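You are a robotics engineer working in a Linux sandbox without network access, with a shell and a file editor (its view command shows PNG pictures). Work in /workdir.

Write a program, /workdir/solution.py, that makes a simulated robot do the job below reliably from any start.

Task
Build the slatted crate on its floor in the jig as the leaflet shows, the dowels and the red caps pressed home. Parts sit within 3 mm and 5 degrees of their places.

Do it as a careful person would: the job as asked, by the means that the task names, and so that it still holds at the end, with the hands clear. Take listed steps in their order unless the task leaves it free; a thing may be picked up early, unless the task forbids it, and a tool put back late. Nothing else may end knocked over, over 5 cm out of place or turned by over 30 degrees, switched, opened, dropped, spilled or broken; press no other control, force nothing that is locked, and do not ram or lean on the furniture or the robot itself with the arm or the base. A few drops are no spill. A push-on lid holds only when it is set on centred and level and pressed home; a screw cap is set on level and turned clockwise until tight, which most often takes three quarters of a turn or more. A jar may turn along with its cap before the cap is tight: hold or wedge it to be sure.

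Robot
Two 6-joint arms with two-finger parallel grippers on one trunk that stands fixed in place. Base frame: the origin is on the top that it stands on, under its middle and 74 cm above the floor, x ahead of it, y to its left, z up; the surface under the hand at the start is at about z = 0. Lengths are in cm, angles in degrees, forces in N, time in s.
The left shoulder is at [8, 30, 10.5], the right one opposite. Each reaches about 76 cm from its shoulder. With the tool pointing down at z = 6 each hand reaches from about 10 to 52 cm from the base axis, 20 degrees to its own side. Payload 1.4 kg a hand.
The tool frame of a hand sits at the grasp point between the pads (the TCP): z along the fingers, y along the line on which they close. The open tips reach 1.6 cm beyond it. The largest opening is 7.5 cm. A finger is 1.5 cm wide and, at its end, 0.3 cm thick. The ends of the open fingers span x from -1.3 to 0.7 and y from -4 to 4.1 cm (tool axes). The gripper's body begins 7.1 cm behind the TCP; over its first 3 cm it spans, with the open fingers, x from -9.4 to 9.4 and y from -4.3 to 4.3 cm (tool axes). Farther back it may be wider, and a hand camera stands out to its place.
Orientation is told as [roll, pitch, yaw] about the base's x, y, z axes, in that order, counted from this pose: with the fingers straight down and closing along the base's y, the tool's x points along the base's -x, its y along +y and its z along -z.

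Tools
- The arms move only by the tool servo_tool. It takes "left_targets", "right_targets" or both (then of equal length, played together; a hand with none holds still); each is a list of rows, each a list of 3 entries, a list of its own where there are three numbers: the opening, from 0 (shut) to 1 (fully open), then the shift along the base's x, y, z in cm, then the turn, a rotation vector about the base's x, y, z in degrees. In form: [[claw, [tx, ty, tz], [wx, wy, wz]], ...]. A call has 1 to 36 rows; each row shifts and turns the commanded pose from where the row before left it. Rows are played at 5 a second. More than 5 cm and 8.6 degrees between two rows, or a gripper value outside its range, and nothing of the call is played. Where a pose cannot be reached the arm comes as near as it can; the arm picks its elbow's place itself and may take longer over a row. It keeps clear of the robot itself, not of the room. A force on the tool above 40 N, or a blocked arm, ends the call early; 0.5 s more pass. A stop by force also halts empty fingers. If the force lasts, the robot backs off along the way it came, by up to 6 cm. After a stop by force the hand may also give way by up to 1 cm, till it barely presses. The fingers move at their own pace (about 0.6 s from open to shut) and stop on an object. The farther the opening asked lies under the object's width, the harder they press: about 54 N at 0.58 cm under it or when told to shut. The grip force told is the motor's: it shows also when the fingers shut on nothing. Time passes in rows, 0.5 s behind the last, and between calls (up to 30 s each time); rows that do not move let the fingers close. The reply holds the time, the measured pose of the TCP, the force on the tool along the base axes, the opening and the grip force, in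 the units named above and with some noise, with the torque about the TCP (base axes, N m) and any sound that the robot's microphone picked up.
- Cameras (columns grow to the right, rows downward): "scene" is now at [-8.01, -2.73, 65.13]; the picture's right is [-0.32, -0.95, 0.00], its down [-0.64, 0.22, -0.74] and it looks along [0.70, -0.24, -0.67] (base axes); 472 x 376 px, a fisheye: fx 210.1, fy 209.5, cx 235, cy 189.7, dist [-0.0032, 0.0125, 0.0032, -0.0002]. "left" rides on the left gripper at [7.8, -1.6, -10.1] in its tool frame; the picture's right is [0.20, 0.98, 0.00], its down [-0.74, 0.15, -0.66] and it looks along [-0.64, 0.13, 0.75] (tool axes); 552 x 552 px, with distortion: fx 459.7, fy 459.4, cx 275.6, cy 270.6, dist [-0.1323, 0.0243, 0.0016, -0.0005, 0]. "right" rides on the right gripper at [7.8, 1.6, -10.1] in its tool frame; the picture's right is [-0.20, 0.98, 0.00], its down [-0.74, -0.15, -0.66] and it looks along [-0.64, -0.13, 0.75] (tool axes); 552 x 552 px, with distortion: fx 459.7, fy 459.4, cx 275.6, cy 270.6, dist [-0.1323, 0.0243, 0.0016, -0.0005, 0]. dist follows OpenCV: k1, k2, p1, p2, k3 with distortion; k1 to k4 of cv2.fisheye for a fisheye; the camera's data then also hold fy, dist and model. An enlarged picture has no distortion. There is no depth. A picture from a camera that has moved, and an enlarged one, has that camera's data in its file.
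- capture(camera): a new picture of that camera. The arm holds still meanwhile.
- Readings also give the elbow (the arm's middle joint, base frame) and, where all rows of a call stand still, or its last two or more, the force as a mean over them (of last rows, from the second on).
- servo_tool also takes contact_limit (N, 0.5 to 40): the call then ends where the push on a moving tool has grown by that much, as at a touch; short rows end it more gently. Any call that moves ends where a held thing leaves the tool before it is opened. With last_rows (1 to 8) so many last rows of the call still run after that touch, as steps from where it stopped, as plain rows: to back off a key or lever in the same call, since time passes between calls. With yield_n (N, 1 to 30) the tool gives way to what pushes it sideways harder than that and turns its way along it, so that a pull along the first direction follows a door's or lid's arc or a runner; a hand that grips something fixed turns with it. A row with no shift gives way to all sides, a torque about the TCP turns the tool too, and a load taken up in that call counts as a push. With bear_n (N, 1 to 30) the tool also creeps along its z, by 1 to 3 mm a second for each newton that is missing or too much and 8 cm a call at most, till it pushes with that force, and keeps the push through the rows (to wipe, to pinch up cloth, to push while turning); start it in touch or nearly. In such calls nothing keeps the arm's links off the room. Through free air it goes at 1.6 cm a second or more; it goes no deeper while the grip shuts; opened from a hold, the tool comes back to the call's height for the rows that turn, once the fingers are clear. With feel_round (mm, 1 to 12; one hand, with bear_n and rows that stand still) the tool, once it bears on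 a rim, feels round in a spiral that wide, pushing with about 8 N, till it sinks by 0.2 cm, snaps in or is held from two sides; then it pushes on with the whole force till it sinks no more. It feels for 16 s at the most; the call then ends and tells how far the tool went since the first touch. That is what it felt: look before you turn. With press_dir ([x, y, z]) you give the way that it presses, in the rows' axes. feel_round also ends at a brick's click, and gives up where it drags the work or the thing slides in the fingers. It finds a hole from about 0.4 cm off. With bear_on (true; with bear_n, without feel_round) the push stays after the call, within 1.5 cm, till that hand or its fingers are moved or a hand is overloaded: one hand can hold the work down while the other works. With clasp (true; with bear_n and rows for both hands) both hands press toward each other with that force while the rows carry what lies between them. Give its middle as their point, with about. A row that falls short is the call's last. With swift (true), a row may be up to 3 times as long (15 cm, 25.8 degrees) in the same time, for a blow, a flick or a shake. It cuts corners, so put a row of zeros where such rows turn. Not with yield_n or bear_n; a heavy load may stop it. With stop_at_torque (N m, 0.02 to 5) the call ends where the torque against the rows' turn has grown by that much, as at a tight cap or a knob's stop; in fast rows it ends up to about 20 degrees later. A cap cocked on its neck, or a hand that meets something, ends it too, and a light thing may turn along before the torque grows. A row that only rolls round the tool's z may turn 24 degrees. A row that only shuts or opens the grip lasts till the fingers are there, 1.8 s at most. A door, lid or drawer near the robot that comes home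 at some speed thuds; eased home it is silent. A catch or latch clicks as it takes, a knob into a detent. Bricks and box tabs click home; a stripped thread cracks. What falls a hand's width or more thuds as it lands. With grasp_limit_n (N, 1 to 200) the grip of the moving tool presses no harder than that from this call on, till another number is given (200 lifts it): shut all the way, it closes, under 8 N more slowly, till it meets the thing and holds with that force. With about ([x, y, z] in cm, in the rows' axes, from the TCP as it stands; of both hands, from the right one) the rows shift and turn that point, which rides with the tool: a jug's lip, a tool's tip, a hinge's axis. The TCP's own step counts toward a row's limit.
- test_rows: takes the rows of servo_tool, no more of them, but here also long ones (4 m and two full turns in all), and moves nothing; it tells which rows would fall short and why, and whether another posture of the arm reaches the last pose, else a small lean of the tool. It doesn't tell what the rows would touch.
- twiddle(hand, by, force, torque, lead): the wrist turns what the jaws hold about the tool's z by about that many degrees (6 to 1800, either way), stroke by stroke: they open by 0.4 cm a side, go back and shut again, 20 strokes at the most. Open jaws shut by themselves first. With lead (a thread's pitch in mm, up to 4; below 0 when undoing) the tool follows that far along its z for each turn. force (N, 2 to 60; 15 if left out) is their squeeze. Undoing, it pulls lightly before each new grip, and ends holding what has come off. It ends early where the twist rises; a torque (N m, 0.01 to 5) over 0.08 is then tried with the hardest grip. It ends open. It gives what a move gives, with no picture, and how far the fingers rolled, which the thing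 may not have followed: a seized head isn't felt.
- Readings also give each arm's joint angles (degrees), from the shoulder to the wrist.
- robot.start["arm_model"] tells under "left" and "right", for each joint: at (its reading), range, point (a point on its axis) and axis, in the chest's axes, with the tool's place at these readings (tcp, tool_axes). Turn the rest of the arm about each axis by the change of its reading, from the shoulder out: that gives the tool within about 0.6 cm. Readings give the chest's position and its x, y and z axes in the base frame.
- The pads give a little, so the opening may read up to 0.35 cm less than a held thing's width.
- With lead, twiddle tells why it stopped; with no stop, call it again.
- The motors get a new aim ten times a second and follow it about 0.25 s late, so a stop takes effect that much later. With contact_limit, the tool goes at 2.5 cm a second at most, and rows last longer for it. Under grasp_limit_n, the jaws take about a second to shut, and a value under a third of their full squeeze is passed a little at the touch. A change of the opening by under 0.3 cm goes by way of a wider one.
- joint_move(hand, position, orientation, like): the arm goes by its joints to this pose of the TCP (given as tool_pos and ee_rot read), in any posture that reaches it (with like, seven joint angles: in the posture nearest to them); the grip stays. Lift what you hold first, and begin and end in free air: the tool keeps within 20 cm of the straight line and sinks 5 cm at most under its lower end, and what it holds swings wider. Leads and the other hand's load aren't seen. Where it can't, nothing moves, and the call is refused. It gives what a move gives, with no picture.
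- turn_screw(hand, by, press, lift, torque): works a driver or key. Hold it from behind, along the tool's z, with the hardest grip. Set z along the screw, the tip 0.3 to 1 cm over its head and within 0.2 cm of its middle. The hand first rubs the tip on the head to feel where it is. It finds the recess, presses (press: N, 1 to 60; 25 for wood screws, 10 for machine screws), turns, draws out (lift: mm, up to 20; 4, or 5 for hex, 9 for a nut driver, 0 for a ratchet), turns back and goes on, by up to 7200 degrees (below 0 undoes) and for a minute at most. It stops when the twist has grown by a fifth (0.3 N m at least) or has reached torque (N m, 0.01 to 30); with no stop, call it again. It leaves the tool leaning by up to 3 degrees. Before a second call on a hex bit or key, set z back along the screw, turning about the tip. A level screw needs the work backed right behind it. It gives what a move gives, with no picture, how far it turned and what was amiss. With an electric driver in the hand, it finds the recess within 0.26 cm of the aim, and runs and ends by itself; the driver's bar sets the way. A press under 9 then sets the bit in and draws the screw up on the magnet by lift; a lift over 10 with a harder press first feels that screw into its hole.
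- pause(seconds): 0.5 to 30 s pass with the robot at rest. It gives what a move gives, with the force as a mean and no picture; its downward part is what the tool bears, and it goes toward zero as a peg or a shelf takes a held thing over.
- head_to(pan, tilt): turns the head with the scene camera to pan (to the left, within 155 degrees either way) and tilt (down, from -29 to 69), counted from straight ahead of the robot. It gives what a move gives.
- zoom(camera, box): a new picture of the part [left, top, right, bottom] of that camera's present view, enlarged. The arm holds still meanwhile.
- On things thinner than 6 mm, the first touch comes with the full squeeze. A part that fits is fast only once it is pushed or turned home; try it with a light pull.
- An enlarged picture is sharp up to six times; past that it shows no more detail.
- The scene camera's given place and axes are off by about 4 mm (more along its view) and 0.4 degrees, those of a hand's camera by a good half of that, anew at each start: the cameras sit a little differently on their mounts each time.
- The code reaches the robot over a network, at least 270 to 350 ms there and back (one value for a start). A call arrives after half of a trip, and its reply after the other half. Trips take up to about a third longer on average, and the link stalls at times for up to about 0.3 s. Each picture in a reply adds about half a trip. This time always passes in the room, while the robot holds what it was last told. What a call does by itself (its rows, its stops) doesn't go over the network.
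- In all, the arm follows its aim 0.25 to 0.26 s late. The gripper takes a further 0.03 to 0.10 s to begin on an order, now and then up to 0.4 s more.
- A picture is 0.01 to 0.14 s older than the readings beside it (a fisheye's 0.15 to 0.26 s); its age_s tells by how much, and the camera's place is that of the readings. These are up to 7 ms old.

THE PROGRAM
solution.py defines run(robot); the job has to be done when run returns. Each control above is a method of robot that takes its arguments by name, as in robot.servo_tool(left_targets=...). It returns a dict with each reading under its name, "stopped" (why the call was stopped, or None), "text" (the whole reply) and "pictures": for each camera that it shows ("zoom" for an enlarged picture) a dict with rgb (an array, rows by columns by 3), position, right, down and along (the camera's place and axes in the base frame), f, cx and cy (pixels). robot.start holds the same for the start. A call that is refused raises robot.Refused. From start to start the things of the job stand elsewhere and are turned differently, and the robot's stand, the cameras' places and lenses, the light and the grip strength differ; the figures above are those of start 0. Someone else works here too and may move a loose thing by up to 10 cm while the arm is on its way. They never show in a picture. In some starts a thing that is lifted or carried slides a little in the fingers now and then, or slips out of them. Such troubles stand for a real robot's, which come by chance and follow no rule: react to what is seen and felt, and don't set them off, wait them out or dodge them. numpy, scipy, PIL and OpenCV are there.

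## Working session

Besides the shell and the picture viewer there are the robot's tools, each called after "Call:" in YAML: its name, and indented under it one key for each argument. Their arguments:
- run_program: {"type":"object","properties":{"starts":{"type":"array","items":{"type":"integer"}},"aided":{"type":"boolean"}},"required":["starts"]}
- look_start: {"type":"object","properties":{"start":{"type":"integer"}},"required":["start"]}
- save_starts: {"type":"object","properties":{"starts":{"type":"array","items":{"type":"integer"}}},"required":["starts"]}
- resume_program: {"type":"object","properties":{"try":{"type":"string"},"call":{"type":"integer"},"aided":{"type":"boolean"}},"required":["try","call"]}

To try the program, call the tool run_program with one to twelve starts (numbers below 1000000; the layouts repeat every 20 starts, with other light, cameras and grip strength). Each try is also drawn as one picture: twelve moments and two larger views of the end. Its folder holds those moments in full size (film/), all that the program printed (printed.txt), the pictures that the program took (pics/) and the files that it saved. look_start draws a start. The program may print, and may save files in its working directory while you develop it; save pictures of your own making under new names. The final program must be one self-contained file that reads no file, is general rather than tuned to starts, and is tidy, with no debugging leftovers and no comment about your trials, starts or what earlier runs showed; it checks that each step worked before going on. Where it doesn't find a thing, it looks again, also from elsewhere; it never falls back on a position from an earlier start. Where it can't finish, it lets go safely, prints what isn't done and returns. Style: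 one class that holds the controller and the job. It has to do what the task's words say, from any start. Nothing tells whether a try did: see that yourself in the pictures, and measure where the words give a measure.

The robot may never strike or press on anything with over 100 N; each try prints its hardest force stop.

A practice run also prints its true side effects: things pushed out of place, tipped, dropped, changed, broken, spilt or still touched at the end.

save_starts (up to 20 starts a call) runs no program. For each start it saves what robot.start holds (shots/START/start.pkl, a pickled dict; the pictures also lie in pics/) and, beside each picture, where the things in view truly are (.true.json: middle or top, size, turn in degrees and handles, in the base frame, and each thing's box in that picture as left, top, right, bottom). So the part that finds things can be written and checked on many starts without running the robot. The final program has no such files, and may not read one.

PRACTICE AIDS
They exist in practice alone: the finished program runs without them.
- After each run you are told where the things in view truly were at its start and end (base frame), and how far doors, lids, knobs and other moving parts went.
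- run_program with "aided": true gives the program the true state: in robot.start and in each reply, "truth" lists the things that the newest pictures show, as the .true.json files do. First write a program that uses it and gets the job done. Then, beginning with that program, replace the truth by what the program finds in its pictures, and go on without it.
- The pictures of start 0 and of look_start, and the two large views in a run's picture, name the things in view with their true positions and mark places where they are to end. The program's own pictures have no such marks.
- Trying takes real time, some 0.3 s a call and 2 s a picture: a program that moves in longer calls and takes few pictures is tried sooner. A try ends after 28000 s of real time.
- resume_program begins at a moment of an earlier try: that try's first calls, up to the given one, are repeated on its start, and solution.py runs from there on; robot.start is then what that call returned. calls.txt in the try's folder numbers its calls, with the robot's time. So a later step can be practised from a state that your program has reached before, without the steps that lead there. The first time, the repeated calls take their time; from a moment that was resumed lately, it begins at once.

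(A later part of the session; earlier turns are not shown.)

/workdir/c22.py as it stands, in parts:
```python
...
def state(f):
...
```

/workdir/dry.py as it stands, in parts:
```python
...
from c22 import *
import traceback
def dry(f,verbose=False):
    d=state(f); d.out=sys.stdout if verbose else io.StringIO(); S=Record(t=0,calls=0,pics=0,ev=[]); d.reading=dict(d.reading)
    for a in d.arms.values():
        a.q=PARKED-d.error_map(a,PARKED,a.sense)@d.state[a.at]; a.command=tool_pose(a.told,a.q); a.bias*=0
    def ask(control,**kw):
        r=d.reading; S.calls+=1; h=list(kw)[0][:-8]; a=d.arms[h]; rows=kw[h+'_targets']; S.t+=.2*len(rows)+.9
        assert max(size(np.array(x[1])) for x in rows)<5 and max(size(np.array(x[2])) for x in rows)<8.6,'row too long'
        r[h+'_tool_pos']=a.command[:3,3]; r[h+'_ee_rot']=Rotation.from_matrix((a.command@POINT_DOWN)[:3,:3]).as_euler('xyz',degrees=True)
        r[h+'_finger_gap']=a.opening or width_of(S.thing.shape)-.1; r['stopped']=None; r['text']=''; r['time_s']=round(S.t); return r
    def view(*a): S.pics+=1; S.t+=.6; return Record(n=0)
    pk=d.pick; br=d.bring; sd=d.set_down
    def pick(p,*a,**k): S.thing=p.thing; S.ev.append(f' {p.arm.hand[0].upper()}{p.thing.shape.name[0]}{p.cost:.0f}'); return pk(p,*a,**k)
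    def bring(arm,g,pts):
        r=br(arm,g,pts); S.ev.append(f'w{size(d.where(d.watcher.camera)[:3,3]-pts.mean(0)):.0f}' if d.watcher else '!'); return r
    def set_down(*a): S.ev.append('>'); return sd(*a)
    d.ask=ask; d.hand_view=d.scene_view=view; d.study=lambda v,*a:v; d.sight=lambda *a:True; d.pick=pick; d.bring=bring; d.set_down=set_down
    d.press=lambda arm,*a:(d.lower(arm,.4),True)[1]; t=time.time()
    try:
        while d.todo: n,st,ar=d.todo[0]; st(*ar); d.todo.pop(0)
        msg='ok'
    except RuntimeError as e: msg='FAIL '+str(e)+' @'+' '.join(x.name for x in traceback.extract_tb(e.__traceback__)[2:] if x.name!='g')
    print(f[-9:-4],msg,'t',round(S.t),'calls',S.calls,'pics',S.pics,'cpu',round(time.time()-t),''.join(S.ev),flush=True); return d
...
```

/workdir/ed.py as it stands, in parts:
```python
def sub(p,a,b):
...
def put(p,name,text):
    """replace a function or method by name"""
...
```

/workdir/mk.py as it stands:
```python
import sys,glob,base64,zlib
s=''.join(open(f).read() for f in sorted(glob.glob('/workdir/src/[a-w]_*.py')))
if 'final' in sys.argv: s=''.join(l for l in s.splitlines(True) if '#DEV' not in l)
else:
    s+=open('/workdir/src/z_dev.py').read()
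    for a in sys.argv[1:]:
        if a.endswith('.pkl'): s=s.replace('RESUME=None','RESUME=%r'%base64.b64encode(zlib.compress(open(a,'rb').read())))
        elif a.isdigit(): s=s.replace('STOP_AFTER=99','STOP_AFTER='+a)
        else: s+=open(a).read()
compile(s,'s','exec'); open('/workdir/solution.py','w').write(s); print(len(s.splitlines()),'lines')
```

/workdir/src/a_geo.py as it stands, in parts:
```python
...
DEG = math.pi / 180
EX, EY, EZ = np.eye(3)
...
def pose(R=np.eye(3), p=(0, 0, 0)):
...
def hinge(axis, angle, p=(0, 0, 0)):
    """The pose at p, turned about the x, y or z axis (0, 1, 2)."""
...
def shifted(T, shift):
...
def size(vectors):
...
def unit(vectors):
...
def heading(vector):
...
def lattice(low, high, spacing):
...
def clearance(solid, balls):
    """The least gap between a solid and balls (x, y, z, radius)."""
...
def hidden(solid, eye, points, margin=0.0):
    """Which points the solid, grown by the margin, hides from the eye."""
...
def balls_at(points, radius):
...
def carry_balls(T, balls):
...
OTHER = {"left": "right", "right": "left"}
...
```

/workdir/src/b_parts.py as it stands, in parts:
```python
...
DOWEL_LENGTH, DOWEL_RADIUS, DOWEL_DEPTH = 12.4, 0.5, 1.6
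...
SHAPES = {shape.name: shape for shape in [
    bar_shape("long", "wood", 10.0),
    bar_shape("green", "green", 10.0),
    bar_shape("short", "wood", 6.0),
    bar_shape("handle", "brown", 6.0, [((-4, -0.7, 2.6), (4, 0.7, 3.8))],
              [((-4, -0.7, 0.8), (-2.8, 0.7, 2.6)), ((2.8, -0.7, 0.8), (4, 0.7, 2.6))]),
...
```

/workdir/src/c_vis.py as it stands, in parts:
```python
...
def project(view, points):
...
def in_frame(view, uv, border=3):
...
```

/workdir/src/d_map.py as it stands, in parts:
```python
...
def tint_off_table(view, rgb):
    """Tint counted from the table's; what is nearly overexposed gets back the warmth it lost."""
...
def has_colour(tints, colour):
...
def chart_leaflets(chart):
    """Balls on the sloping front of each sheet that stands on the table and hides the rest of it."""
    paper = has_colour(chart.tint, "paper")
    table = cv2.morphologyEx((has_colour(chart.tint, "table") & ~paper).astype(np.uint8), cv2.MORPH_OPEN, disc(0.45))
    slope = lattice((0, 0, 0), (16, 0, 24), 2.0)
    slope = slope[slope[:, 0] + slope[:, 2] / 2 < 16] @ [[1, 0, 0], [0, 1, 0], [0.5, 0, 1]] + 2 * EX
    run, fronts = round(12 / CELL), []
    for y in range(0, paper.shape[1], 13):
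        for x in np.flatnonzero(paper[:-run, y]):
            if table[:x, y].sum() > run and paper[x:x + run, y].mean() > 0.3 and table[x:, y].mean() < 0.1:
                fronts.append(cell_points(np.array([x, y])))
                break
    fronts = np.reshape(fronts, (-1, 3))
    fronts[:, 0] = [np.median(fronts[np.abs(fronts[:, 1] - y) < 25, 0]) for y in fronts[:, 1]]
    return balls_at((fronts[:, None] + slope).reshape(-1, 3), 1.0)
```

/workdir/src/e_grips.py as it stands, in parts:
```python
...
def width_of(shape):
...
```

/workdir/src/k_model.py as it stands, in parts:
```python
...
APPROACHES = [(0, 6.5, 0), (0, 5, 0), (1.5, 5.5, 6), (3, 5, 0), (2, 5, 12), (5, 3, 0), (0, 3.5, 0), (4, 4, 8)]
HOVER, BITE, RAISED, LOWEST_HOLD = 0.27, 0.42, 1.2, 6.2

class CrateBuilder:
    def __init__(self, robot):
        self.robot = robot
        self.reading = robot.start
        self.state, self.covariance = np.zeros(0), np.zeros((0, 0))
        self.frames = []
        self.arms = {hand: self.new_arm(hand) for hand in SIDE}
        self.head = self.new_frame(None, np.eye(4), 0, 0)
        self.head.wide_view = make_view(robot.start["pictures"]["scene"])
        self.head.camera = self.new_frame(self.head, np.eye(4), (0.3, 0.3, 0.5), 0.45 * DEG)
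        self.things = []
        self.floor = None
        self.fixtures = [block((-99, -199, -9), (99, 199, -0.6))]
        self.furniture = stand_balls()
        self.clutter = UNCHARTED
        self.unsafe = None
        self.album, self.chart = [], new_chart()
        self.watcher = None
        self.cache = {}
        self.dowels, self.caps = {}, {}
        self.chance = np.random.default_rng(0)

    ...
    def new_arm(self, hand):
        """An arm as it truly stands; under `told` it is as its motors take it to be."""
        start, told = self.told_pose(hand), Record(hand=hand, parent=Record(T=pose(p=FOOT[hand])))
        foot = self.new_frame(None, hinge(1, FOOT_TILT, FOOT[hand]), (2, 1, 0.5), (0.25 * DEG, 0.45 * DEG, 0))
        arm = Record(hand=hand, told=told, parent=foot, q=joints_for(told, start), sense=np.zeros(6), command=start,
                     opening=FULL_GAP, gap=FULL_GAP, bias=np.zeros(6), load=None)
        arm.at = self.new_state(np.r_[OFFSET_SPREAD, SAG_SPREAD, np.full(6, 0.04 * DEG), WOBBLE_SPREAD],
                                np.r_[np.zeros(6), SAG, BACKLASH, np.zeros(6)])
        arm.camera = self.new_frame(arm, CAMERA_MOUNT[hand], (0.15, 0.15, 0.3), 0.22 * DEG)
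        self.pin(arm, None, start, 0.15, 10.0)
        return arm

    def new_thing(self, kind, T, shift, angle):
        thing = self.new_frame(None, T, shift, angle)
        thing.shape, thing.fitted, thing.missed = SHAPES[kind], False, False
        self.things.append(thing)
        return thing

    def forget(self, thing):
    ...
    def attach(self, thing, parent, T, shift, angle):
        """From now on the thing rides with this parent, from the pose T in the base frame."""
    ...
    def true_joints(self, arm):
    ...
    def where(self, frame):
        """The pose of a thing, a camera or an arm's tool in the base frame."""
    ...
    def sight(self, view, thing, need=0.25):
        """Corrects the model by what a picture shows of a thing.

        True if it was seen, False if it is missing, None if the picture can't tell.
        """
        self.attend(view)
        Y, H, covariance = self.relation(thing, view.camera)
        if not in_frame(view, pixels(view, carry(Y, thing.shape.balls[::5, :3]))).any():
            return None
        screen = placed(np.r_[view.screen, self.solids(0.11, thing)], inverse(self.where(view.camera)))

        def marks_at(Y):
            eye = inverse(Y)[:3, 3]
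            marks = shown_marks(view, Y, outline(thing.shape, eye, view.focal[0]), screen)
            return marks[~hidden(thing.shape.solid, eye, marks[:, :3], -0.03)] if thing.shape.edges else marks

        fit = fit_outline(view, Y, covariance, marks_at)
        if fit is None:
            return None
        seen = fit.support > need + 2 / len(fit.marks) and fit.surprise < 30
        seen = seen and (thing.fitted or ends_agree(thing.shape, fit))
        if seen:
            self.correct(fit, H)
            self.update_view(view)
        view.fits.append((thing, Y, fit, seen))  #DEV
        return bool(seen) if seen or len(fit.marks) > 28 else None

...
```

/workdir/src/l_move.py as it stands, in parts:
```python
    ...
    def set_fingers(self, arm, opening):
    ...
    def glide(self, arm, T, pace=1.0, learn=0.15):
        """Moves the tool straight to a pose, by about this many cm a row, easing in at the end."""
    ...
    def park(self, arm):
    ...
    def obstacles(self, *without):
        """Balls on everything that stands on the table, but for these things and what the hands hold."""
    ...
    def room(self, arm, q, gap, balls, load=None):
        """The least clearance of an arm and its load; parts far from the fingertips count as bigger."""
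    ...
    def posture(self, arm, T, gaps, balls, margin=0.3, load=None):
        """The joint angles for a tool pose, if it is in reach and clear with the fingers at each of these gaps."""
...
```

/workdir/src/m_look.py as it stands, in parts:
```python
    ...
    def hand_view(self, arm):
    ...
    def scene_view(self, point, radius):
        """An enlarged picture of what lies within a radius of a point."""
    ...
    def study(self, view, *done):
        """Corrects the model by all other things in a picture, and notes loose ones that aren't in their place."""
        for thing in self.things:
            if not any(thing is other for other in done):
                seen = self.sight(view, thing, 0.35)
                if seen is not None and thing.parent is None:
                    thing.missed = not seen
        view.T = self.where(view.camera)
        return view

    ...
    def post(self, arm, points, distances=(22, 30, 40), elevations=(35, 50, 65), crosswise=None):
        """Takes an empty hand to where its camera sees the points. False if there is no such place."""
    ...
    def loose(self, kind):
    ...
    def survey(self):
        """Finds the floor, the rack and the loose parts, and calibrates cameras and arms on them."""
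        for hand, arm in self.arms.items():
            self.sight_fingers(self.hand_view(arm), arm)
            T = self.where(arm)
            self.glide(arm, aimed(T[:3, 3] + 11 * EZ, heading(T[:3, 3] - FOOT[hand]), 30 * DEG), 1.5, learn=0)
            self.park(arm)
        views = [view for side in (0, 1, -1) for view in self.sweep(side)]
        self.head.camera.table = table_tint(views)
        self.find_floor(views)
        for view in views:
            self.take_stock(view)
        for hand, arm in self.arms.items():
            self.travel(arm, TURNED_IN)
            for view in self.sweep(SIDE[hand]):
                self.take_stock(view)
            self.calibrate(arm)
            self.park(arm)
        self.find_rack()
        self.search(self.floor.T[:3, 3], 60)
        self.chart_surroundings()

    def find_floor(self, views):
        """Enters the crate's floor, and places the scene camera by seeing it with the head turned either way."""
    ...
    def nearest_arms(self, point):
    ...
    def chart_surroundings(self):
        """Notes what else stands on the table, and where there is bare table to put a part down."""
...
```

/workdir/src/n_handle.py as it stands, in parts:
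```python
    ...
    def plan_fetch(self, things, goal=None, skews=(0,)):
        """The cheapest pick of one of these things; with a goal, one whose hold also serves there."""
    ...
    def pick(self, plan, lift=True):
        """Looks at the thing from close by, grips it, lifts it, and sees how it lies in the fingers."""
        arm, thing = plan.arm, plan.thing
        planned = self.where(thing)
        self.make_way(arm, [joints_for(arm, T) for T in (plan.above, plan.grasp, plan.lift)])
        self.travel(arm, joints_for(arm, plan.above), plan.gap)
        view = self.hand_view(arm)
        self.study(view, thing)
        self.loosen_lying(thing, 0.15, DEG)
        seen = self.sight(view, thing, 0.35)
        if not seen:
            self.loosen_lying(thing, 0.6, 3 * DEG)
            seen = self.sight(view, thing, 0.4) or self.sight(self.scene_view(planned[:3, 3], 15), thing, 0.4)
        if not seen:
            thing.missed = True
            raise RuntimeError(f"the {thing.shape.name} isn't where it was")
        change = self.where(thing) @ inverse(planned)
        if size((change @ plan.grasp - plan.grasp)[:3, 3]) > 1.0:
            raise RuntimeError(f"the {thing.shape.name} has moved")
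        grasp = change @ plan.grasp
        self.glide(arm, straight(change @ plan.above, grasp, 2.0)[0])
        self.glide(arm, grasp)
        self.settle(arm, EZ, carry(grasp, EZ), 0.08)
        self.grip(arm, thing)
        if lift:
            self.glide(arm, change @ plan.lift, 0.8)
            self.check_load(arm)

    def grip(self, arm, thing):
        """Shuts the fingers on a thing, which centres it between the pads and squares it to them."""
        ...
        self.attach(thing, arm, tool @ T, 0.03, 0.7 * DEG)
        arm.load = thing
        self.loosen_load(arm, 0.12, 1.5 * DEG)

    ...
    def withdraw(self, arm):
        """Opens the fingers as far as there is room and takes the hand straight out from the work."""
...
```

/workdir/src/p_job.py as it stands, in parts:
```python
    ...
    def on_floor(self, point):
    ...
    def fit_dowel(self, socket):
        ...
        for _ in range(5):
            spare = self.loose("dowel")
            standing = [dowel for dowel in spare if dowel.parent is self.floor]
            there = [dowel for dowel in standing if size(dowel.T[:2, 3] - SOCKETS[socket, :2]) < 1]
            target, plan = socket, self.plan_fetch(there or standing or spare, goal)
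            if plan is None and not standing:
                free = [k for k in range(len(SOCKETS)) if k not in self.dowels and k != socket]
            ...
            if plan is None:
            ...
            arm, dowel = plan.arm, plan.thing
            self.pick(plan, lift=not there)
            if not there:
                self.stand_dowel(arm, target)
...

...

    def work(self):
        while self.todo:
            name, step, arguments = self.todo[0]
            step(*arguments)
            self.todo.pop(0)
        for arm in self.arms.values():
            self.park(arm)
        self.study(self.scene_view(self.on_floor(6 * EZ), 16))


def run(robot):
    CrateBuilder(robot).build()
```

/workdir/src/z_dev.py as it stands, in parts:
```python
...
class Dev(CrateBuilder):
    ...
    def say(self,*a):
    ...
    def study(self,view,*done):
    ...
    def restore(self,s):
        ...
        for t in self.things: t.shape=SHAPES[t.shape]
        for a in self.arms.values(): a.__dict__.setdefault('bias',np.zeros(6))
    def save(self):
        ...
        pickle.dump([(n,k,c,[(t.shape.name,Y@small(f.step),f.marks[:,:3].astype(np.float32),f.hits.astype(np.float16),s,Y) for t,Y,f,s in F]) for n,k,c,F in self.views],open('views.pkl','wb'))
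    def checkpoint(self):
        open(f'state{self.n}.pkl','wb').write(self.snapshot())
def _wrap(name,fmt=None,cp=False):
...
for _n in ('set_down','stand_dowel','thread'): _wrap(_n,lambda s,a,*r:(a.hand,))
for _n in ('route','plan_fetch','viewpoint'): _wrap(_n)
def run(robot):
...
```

```bash
cd /workdir && cat > src/o_mend.py <<'E'
    # ------------------------------------------------------------ mending what went wrong

    def recover(self):
        """Takes both hands clear of the work, and finds the parts again that aren't where they were."""
        for arm in self.arms.values():
            self.free_hand(arm)
        for thing in [thing for thing in self.things if thing.missed >= LOST]:
            self.lost.append((thing.shape.name, self.where(thing)))
            self.forget(thing)
        while self.lost:
            self.locate(*self.lost[0])
            self.lost.pop(0)

    def free_hand(self, arm):
        thing = arm.load
        if thing and arm.gap < arm.width - 0.5:
            print(f"A {thing.shape.name} part slipped from the {arm.hand} hand.")
            self.attach(thing, None, self.where(thing), 0, 0)
            arm.load, thing.missed = None, LOST
        if arm.load:
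            self.raise_load(arm)
            if thing.shape.name != "dowel":
                self.set_down(arm)
            return
        if arm.opening == 0:
            self.set_fingers(arm, arm.gap + 1.0)
        if self.room(arm, self.true_joints(arm), arm.gap, self.obstacles()) < 0.9:
            self.withdraw(arm)

    def raise_load(self, arm):
        """Lifts the load straight up until it is clear of everything."""
        T, balls = self.where(arm), self.obstacles()
        for rise in range(14):
            if self.posture(arm, shifted(T, rise * EZ), [arm.gap], balls, 0.6, arm.load) is not None:
                self.glide(arm, shifted(T, rise * EZ), 0.4, learn=0)
                return

    def locate(self, kind, last):
        """Finds a part again near its last known pose, however it lies now, by pictures from several sides."""
        centre, clutter = last[:3, 3] * [1, 1, 0], self.clutter
        self.clutter = np.r_[clutter, balls_at(centre + lattice((-20, -20, 3), (20, 20, 3), 4), 2.8)]
        try:
            for arm in self.arms.values():
                self.park(arm)
            views = [self.study(self.scene_view(centre, 26))]
            for attempt in range(8):
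                arm = self.nearest_arms(centre)[attempt % 4 // 2]
                self.park(self.arms[OTHER[arm.hand]])
                guesses = self.guess_poses(kind, centre, 18 + 3 * attempt, views)
                aim = guesses[0][:3, 3] if guesses and attempt % 4 < 3 else centre
                area = aim * [1, 1, 0] + lattice((-9, -9, 2), (9, 9, 2), 4.5)
                seen_from = heading(aim - views[-1].T[:3, 3])
                if not arm.load and self.post(arm, area, (26, 33, 42), (40, 55, 70), seen_from):
                    views.append(self.study(self.hand_view(arm)))
                    if self.enter_best(kind, [last] + self.guess_poses(kind, centre, 18 + 3 * attempt, views), views):
                        return
        finally:
            self.clutter = clutter
        raise RuntimeError(f"a {kind} part can't be found again")

    def guess_poses(self, kind, centre, spread, views):
        """Poses in which a part would explain patches of its colour that no known thing explains."""
        shape, solids = SHAPES[kind], self.solids(0.2)
        low = centre + (-spread, -spread, 0.5)
        cells = np.stack(np.mgrid[:4 * spread, :4 * spread, :28], -1)
        points = low + 0.5 * cells
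        raised = KDTree(self.furniture[:, :2]).query(points[:, :, 0, :2])[0][..., None]
        open_air = points[..., 2] < np.maximum(4.2, 22 - 1.5 * raised)
        votes = np.full(open_air.shape, -2.0 * len(views))
        votes[open_air] = sum(colour_votes(view, shape.colour, points[open_air], solids) for view in views)
        return [T for middle, axis in likely_axes(votes, shape) for T in poses_along(shape, low + 0.5 * middle, axis)]

    def enter_best(self, kind, guesses, views):
        """Enters a part at the guess whose outline fits best in the newest hand picture and the scene's."""
        trials = []
        for T in guesses:
            kept = self.state.copy(), self.covariance.copy(), [frame.T for frame in self.frames]
            thing = self.new_thing(kind, T, 0.4, (9 * DEG, 2.5 * DEG, 2.5 * DEG) if SHAPES[kind].reach else 4 * DEG)
            fits = [self.sight(view, thing, 0.4) for view in (views[-1], views[0])]
            if fits[0] and fits[1] is not False and (fits[1] or len(views) > 2):
                worth = sum((fit.hits - 0.45).sum() for fit in fits if fit)
                trials.append((worth, thing.T))
            self.forget(thing)
            self.state, self.covariance = kept[:2]
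            for frame, before in zip(self.frames, kept[2]):
                frame.T = before
        for worth, T in sorted(trials, key=lambda trial: -trial[0]):
            balls = carry_balls(T, SHAPES[kind].balls)
            self.say("  located", kind, worth, T[:3, 3], T[:3, 0], T[:3, 2], clearance(self.solids(0.0), balls))  #DEV
            if worth > 3 and -1.05 < clearance(self.solids(0.0), balls) < 1.0:
                thing = self.new_thing(kind, tidied(SHAPES[kind], T), 0.15, DEG)
                self.sight(views[-1], thing)
                self.sight(views[0], thing)
                return True
        return False

E
cat >> src/d_map.py <<'E'

# ---------------------------------------------------------------- parts that have fallen

def colour_votes(view, colour, points, solids):
    """For each point: 1 if it shows this colour against the table, -2 if it shows another, else about 0."""
    eye, uv = view.T[:3, 3], project(view, points)
    shown = in_frame(view, uv)
    shown[shown] = ~hidden(np.r_[view.screen, solids], eye, points[shown])
    mask = has_colour(tint_off_table(view, cv2.GaussianBlur(view.rgb, (0, 0), 1.0)), colour)
    alike_seen = shown.copy()
    alike_seen[shown] = mask[tuple(np.round(uv[shown]).astype(int).T[::-1])]
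    rays = points[alike_seen] - eye
    votes = -2.0 * shown
    votes[alike_seen] = 1 - 0.8 * hidden(solids, eye, eye - rays * eye[2] / np.minimum(rays[:, 2:], -1))
    return votes


def likely_axes(votes, shape):
    """The middles and directions, in a grid of half centimetres, of the rods that gather most votes."""
    chance, cells = np.random.default_rng(0), np.argwhere(votes > 0.45 * max(votes.max(), 1))
    if len(cells) < 2:
        return []
    span = np.ptp(shape.hull, axis=0).max()
    rod = np.linspace(1 - span, span - 1, round(span) + 1)[:, None]
    first, second = cells[chance.integers(len(cells), size=(2, 6000))] + chance.uniform(-0.5, 0.5, (2, 6000, 3))
    middles, axes = (first + second) / 2, unit(first - second)
    smooth = ndimage.gaussian_filter(votes, 0.4 * width_of(shape), mode="nearest")

    def gathered(middles, axes):
        points = middles[:, None] + rod * axes[:, None]
        return ndimage.map_coordinates(smooth, points.T, order=1, mode="grid-constant", cval=-2).mean(0)

    scores, found = gathered(middles, axes), []
    for _ in range(3):
        middle, axis = middles[scores.argmax()], axes[scores.argmax()]
        for step in (3, 2, 1, 0.5):
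            near = middle + chance.normal(0, step / 2, (400, 3)) + chance.normal(0, step, (400, 1)) * axis
            turned = unit(axis + chance.normal(0, step / 2 / span, (400, 3)))
            near[0], turned[0] = middle, axis
            best = gathered(near, turned).argmax()
            middle, axis = near[best], turned[best]
        found.append((middle, axis))
        scores[size(np.cross(middles - middle, axis)) < 5] = -99
    return found


def poses_along(shape, middle, axis):
    """The ways in which a part may lie with its length along this axis."""
    slope = hinge(2, heading(axis), middle) @ hinge(1, -math.asin(axis[2]))
    if shape.name == "cap":
        ways = [hinge(2, k * 45 * DEG, middle) @ hinge(1, 90 * DEG) for k in range(8)]
        return [T @ pose(p=-0.9 * EZ) for T in [pose(p=middle), hinge(0, math.pi, middle)] + ways]
    if shape.name == "dowel":
        return [slope @ hinge(1, 90 * DEG) @ pose(p=-DOWEL_LENGTH / 2 * EZ)]
    rolls = (0, -30, 30, -65, 65, -95, 95) if shape.name == "handle" else (0, -30, 30, -60, 60, 90)
    return [slope @ hinge(0, roll * DEG) for roll in rolls]


def tidied(shape, T):
    """Of the poses in which a part looks the same, the most upright one; a round part's has its y axis level."""
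    if T[2, 2] < 0 and shape.name not in ("handle", "cap"):
        T = T @ hinge(0, math.pi, np.ptp(shape.hull[:, 2]) * EZ * (shape.name == "dowel"))
    return T if shape.reach else T @ hinge(2, heading(T[2, :2]))

E
cat > p1.py <<'E'
from ed import *
sub('k_','thing.shape, thing.fitted, thing.missed = SHAPES[kind], False, False','thing.shape, thing.fitted, thing.missed = SHAPES[kind], False, 0')
sub('k_','HOVER, BITE, RAISED','LOST = 4                                                          # so many pictures in a row miss a lost part\nHOVER, BITE, RAISED')
sub('k_','        self.things = []\n','        self.things, self.lost = [], []\n')
sub('k_','bias=np.zeros(6), load=None)','bias=np.zeros(6), load=None, width=0.0)')
sub('k_','''        True if it was seen, False if it is missing, None if the picture can't tell.''','''        Returns the fit if it was seen, False if it is missing, None if the picture can't tell.''')
sub('k_','return bool(seen) if seen or len(fit.marks) > 28 else None','return fit if seen else False if len(fit.marks) > 28 else None')
sub('m_','thing.missed = not seen','thing.missed = 0 if seen else thing.missed + 1')
sub('n_','''            thing.missed = True
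            raise RuntimeError(f"the {thing.shape.name} isn't''','''            thing.missed = LOST
            raise RuntimeError(f"the {thing.shape.name} isn't''')
sub('n_','''            thing.missed = True
''','''            thing.missed = LOST
''')
sub('n_','        arm.load = thing\n','        arm.load, arm.width, thing.missed = thing, width_of(thing.shape), 0\n')
sub('p_','''            spare = self.loose("dowel")
''','''            spare = self.loose("dowel")
            holder = next((arm for arm in self.arms.values() if arm.load), None)
''')
sub('p_','''            target, plan = socket, self.plan_fetch(there or standing or spare, goal)
''','''            target, plan = socket, Record(arm=holder, thing=holder.load) if holder else self.plan_fetch(there or standing or spare, goal)
''')
sub('p_','''            self.pick(plan, lift=not there)
''','''            if not holder:
                self.pick(plan, lift=not there)
''')
put('p_','work','''
    def work(self):
        setbacks = 0
        while self.todo and setbacks < 6:
            name, step, arguments = self.todo[0]
            try:
                self.recover()
                step(*arguments)
                self.todo.pop(0)
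                setbacks = 0
            except RuntimeError as setback:
                self.setback(setback)  #DEV
                setbacks += 1
        for arm in self.arms.values():
            self.park(arm)
        self.study(self.scene_view(self.on_floor(6 * EZ), 16))
''')
sub('z_',"    def checkpoint(self):","""    def setback(self,e):
        self.say('SETBACK',e,'@',' '.join(x.name for x in traceback.extract_tb(e.__traceback__)[1:] if x.name!='g')); self.checkpoint(); self.save()
    def checkpoint(self):""")
sub('z_',"for _n in ('route','plan_fetch','viewpoint')","_wrap('locate',lambda s,k,T:(k,T[:3,3]))\nfor _n in ('route','plan_fetch','viewpoint','guess_poses','enter_best')")
E
python p1.py; sed -i 's/d.press=lambda arm/d.feed=lambda arm,p,t:(d.nudge(arm,carry(arm.load.T,p),t),True)[1]; d.n=0; d.press=lambda arm/' dry.py; sed -i "s/a.__dict__.setdefault('bias',np.zeros(6))/a.__dict__.setdefault('bias',np.zeros(6)); a.__dict__.setdefault('width',0); self.__dict__.setdefault('lost',[])/" src/z_dev.py; cat > c26.py <<'E'
from dry import *
for k in (1,3):
    d=dry(f'v/st_{k}.pkl'); t=d.loose('long')[0]; print(t.T[:3,3],heading(t.T[:3,0])/DEG, d.clutter[d.clutter[:,3]==1][:,0].min())
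    C=d.clutter
    for name,c in (('all',C),('low',C[C[:,3]<1]),('leaf',C[C[:,3]==1])):
        d.clutter=c; p=d.plan_fetch([t]); print(name,p and (p.cost,p.arm.hand))
    near=C[(size(C[:,:2]-t.T[:2,3])<7)&(C[:,2]<4)]; print(near[np.argsort(near[:,0])][:6])
E
python c26.py
```

```text
/st_1 FAIL the long won't line up @fit_bar thread line_up t 502 calls 190 pics 119 cpu 4  Rd0w37 Ld0w30 Rd2! Ld0 Rd1w37 Rd0w37 Ll2w37
[38.25 40.06  0.8 ] 89.45888723576954 50.0
all (np.float64(0.4116306299754352), 'left')
low (np.float64(0.4116306299754352), 'left')
leaf (np.float64(0.4116306299754352), 'left')
[]
/st_3 FAIL the dowel won't line up @fit_dowel stand_dowel line_up t 379 calls 153 pics 73 cpu 5  Rd2w30 Ld0 Rd1w30 Rd0w37 Rd0w37
[37.98 28.37  0.8 ] -88.88752802088244 49.849999999999994
all (np.float64(0.4719309849300711), 'left')
low (np.float64(0.4719309849300711), 'left')
leaf (np.float64(0.4719309849300711), 'left')
[]
```

```bash
cd /workdir && sed -i 's/^import traceback/import traceback\nFRICTION_LAG*=0/' dry.py && python c26.py
```

```text
/st_1 FAIL no long can be reached @fit_bar fetch t 881 calls 251 pics 219 cpu 11  Rd0w37 Ld0w30 Rd2! Ld0 Rd1w37 Rd0w37 Ll2w37 Ll1w37 Ls0w30 Rs1w30 Lg2w37 Lg1w37 Ls3w30 Rs1w30 Ll2w37
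[50.39 42.03  0.8 ] -89.70442148683017 50.0
all None
low (np.float64(0.4278407580117821), 'left')
leaf None
[[50.   37.5   0.    1.  ]
 [50.   35.55  0.    1.  ]
 [50.   41.4   0.    1.  ]
 [50.   47.25  0.    1.  ]
 [50.   45.3   0.    1.  ]
 [50.   43.35  0.    1.  ]]
/st_3 FAIL no long can be reached @fit_bar fetch t 877 calls 238 pics 210 cpu 12  Rd2w30 Ld0 Rd1w30 Rd0w37 Rd0w37 Ll3w30 Ll1w37 Ls1w30 Rs1w30 Rg2w30 Lg1w37 Rs3w30 Rs1w30 Ll3w30
[50.28 30.29  0.8 ] 88.88274127030603 49.849999999999994
all None
low (np.float64(0.48702161683636264), 'left')
leaf None
[[49.89 35.55  0.    1.  ]
 [50.   25.8   0.    1.  ]
 [50.   23.85  0.    1.  ]
 [50.   27.75  0.    1.  ]
 [50.   31.65  0.    1.  ]
 [50.   33.6   0.    1.  ]]
```

```bash
cd /workdir && python - <<'E'
from ed import *
sub('d_',"for x in np.flatnonzero(paper[:-run, y]):","for x in np.flatnonzero(ndimage.binary_opening(paper[:-run, y], iterations=3)):")
E
cat c21.py; cat s19.sh
```

```text
from c19 import *
for name in sys.argv[1:]:
    d,V=survey(name); ch=new_chart()
    for v in d.album[:31]: add_rods(ch,v)
    T=chart_rack(ch); c=d.floor.T[:3,3]+[-4,-41,-2.8]; print(name,(T[:3,3]-c)[:2],round(heading(T[:3,0])/DEG),np.sort(read_chart(ch.rods,carry(T,np.outer(RACK_HOLES,EX)))))
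    T=pose(p=c*[1,1,0])
    for x in RACK_HOLES: d.new_thing("dowel", pose(p=carry(T, (x, 0, RACK_FOOT))), .1,.01)
    d.add_fixture(T,[RACK_BOX]); d.album=d.album[:33]; d.chart_surroundings(); d.todo=d.steps()
    open(f'v/st_{int(name.split("start")[1])%20}.pkl','wb').write(d.snapshot())
python c19.py 011_start0 011_start1 011_start2 012_start3 012_start104 012_start105  > o1.txt 2>&1 & python c19.py  012_start107 012_start10 012_start11 012_start12 012_start113 012_start115 > o2.txt 2>&1; wait; cat o1.txt o2.txt | tr -d "' " | cut -c1-330 | grep -v "^File\|^~\|^^" | tail -30
```

```bash
cd /workdir && (python c21.py 011_start1 012_start3 012_start104 012_start115 >o1.txt 2>&1 & python c21.py 011_start0 012_start113 012_start105 012_start12 > o2.txt 2>&1; wait); python - <<'E'
from c22 import *
for k in (1,3,4,15,0,13,5,12):
    d=state(f'v/st_{k}.pkl'); C=d.clutter; C=C[(C[:,3]==1)&(C[:,2]==0)]
    print(k,' '.join(f'{y:.0f}:{C[C[:,1]==y,0].min():.0f}' for y in np.unique(C[:,1])[::3]))
E
python dry.py 1 3
```

```text
1 -93:54 -87:54 -81:54 -72:54 -66:54 18:55 34:55 39:55 45:55 51:55 57:55
3 -99:54 -93:54 -83:54 -78:54 -72:54 18:55 24:55 30:55 36:55 41:55 47:55
4 -99:57 -93:54 -87:50 -81:52 -76:49 -70:49 -64:49 -58:49 -52:49 26:50 32:50 38:50 43:50 49:50 55:50 61:50 67:50 73:50
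15 -99:54 -17:54 -2:54 4:54 10:54 18:54 24:54
0 -95:54 -89:54 -83:54 -5:55 10:55 16:55 22:55 28:55 34:55
13 -89:54 -83:54 -70:54 -64:54 -54:54 -48:54 -42:54 38:55 47:55 53:55 59:55 65:55 71:55 76:55
5 -99:54 -17:55 -2:55 4:55 10:55 16:55 22:55
12 -95:54 -89:54 -83:54 -5:54 12:54 18:54 24:54 30:54 36:54
/st_1 ok t 1314 calls 375 pics 306 cpu 15  Rd0w37 Ld0w30 Rd2! Ld0 Rd1w37 Rd0w37 Ll2w37 Ll1w37 Ls0w30 Rs1w30 Lg2w37 Lg1w37 Ls3w30 Rs1w30 Ll2w37 Ll1w37 Lh3w30 Rh1w30 Lc0w30 Rc2w30 Lc0w30 Rc2w30
/st_3 ok t 1278 calls 356 pics 297 cpu 16  Rd2w30 Ld0 Rd1w30 Rd0w37 Rd0w37 Ll3w30 Ll1w37 Ls1w30 Rs1w30 Rg2w30 Lg1w37 Rs3w30 Rs1w30 Ll3w30 Ll1w37 Rh3w30 Rh1w37 Lc1w30 Rc1w30 Rc3w30 Rc4w30
```

```bash
cd /workdir && python - <<'E'
from ed import *
sub('d_',"""    fronts = np.reshape(fronts, (-1, 3))
""","""    filling = [np.linspace(a, b, 8) for a, b in zip(fronts, fronts[1:]) if 3 < b[1] - a[1] < 17]
    fronts = np.concatenate([np.reshape(fronts, (-1, 3))] + filling)
""")
sub('m_',"        self.chart_surroundings()\n","        self.chart_surroundings()\n        self.album, self.chart = [], None\n")
sub('k_',"view.fits.append((thing, Y, fit, seen))","view.fits.append((thing, Y, Record(step=fit.step, marks=fit.marks[:, :3].astype(np.float16), hits=fit.hits.astype(np.float16), support=fit.support, surprise=fit.surprise), seen))")
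E
python mk.py
```

```text
2342 lines
```

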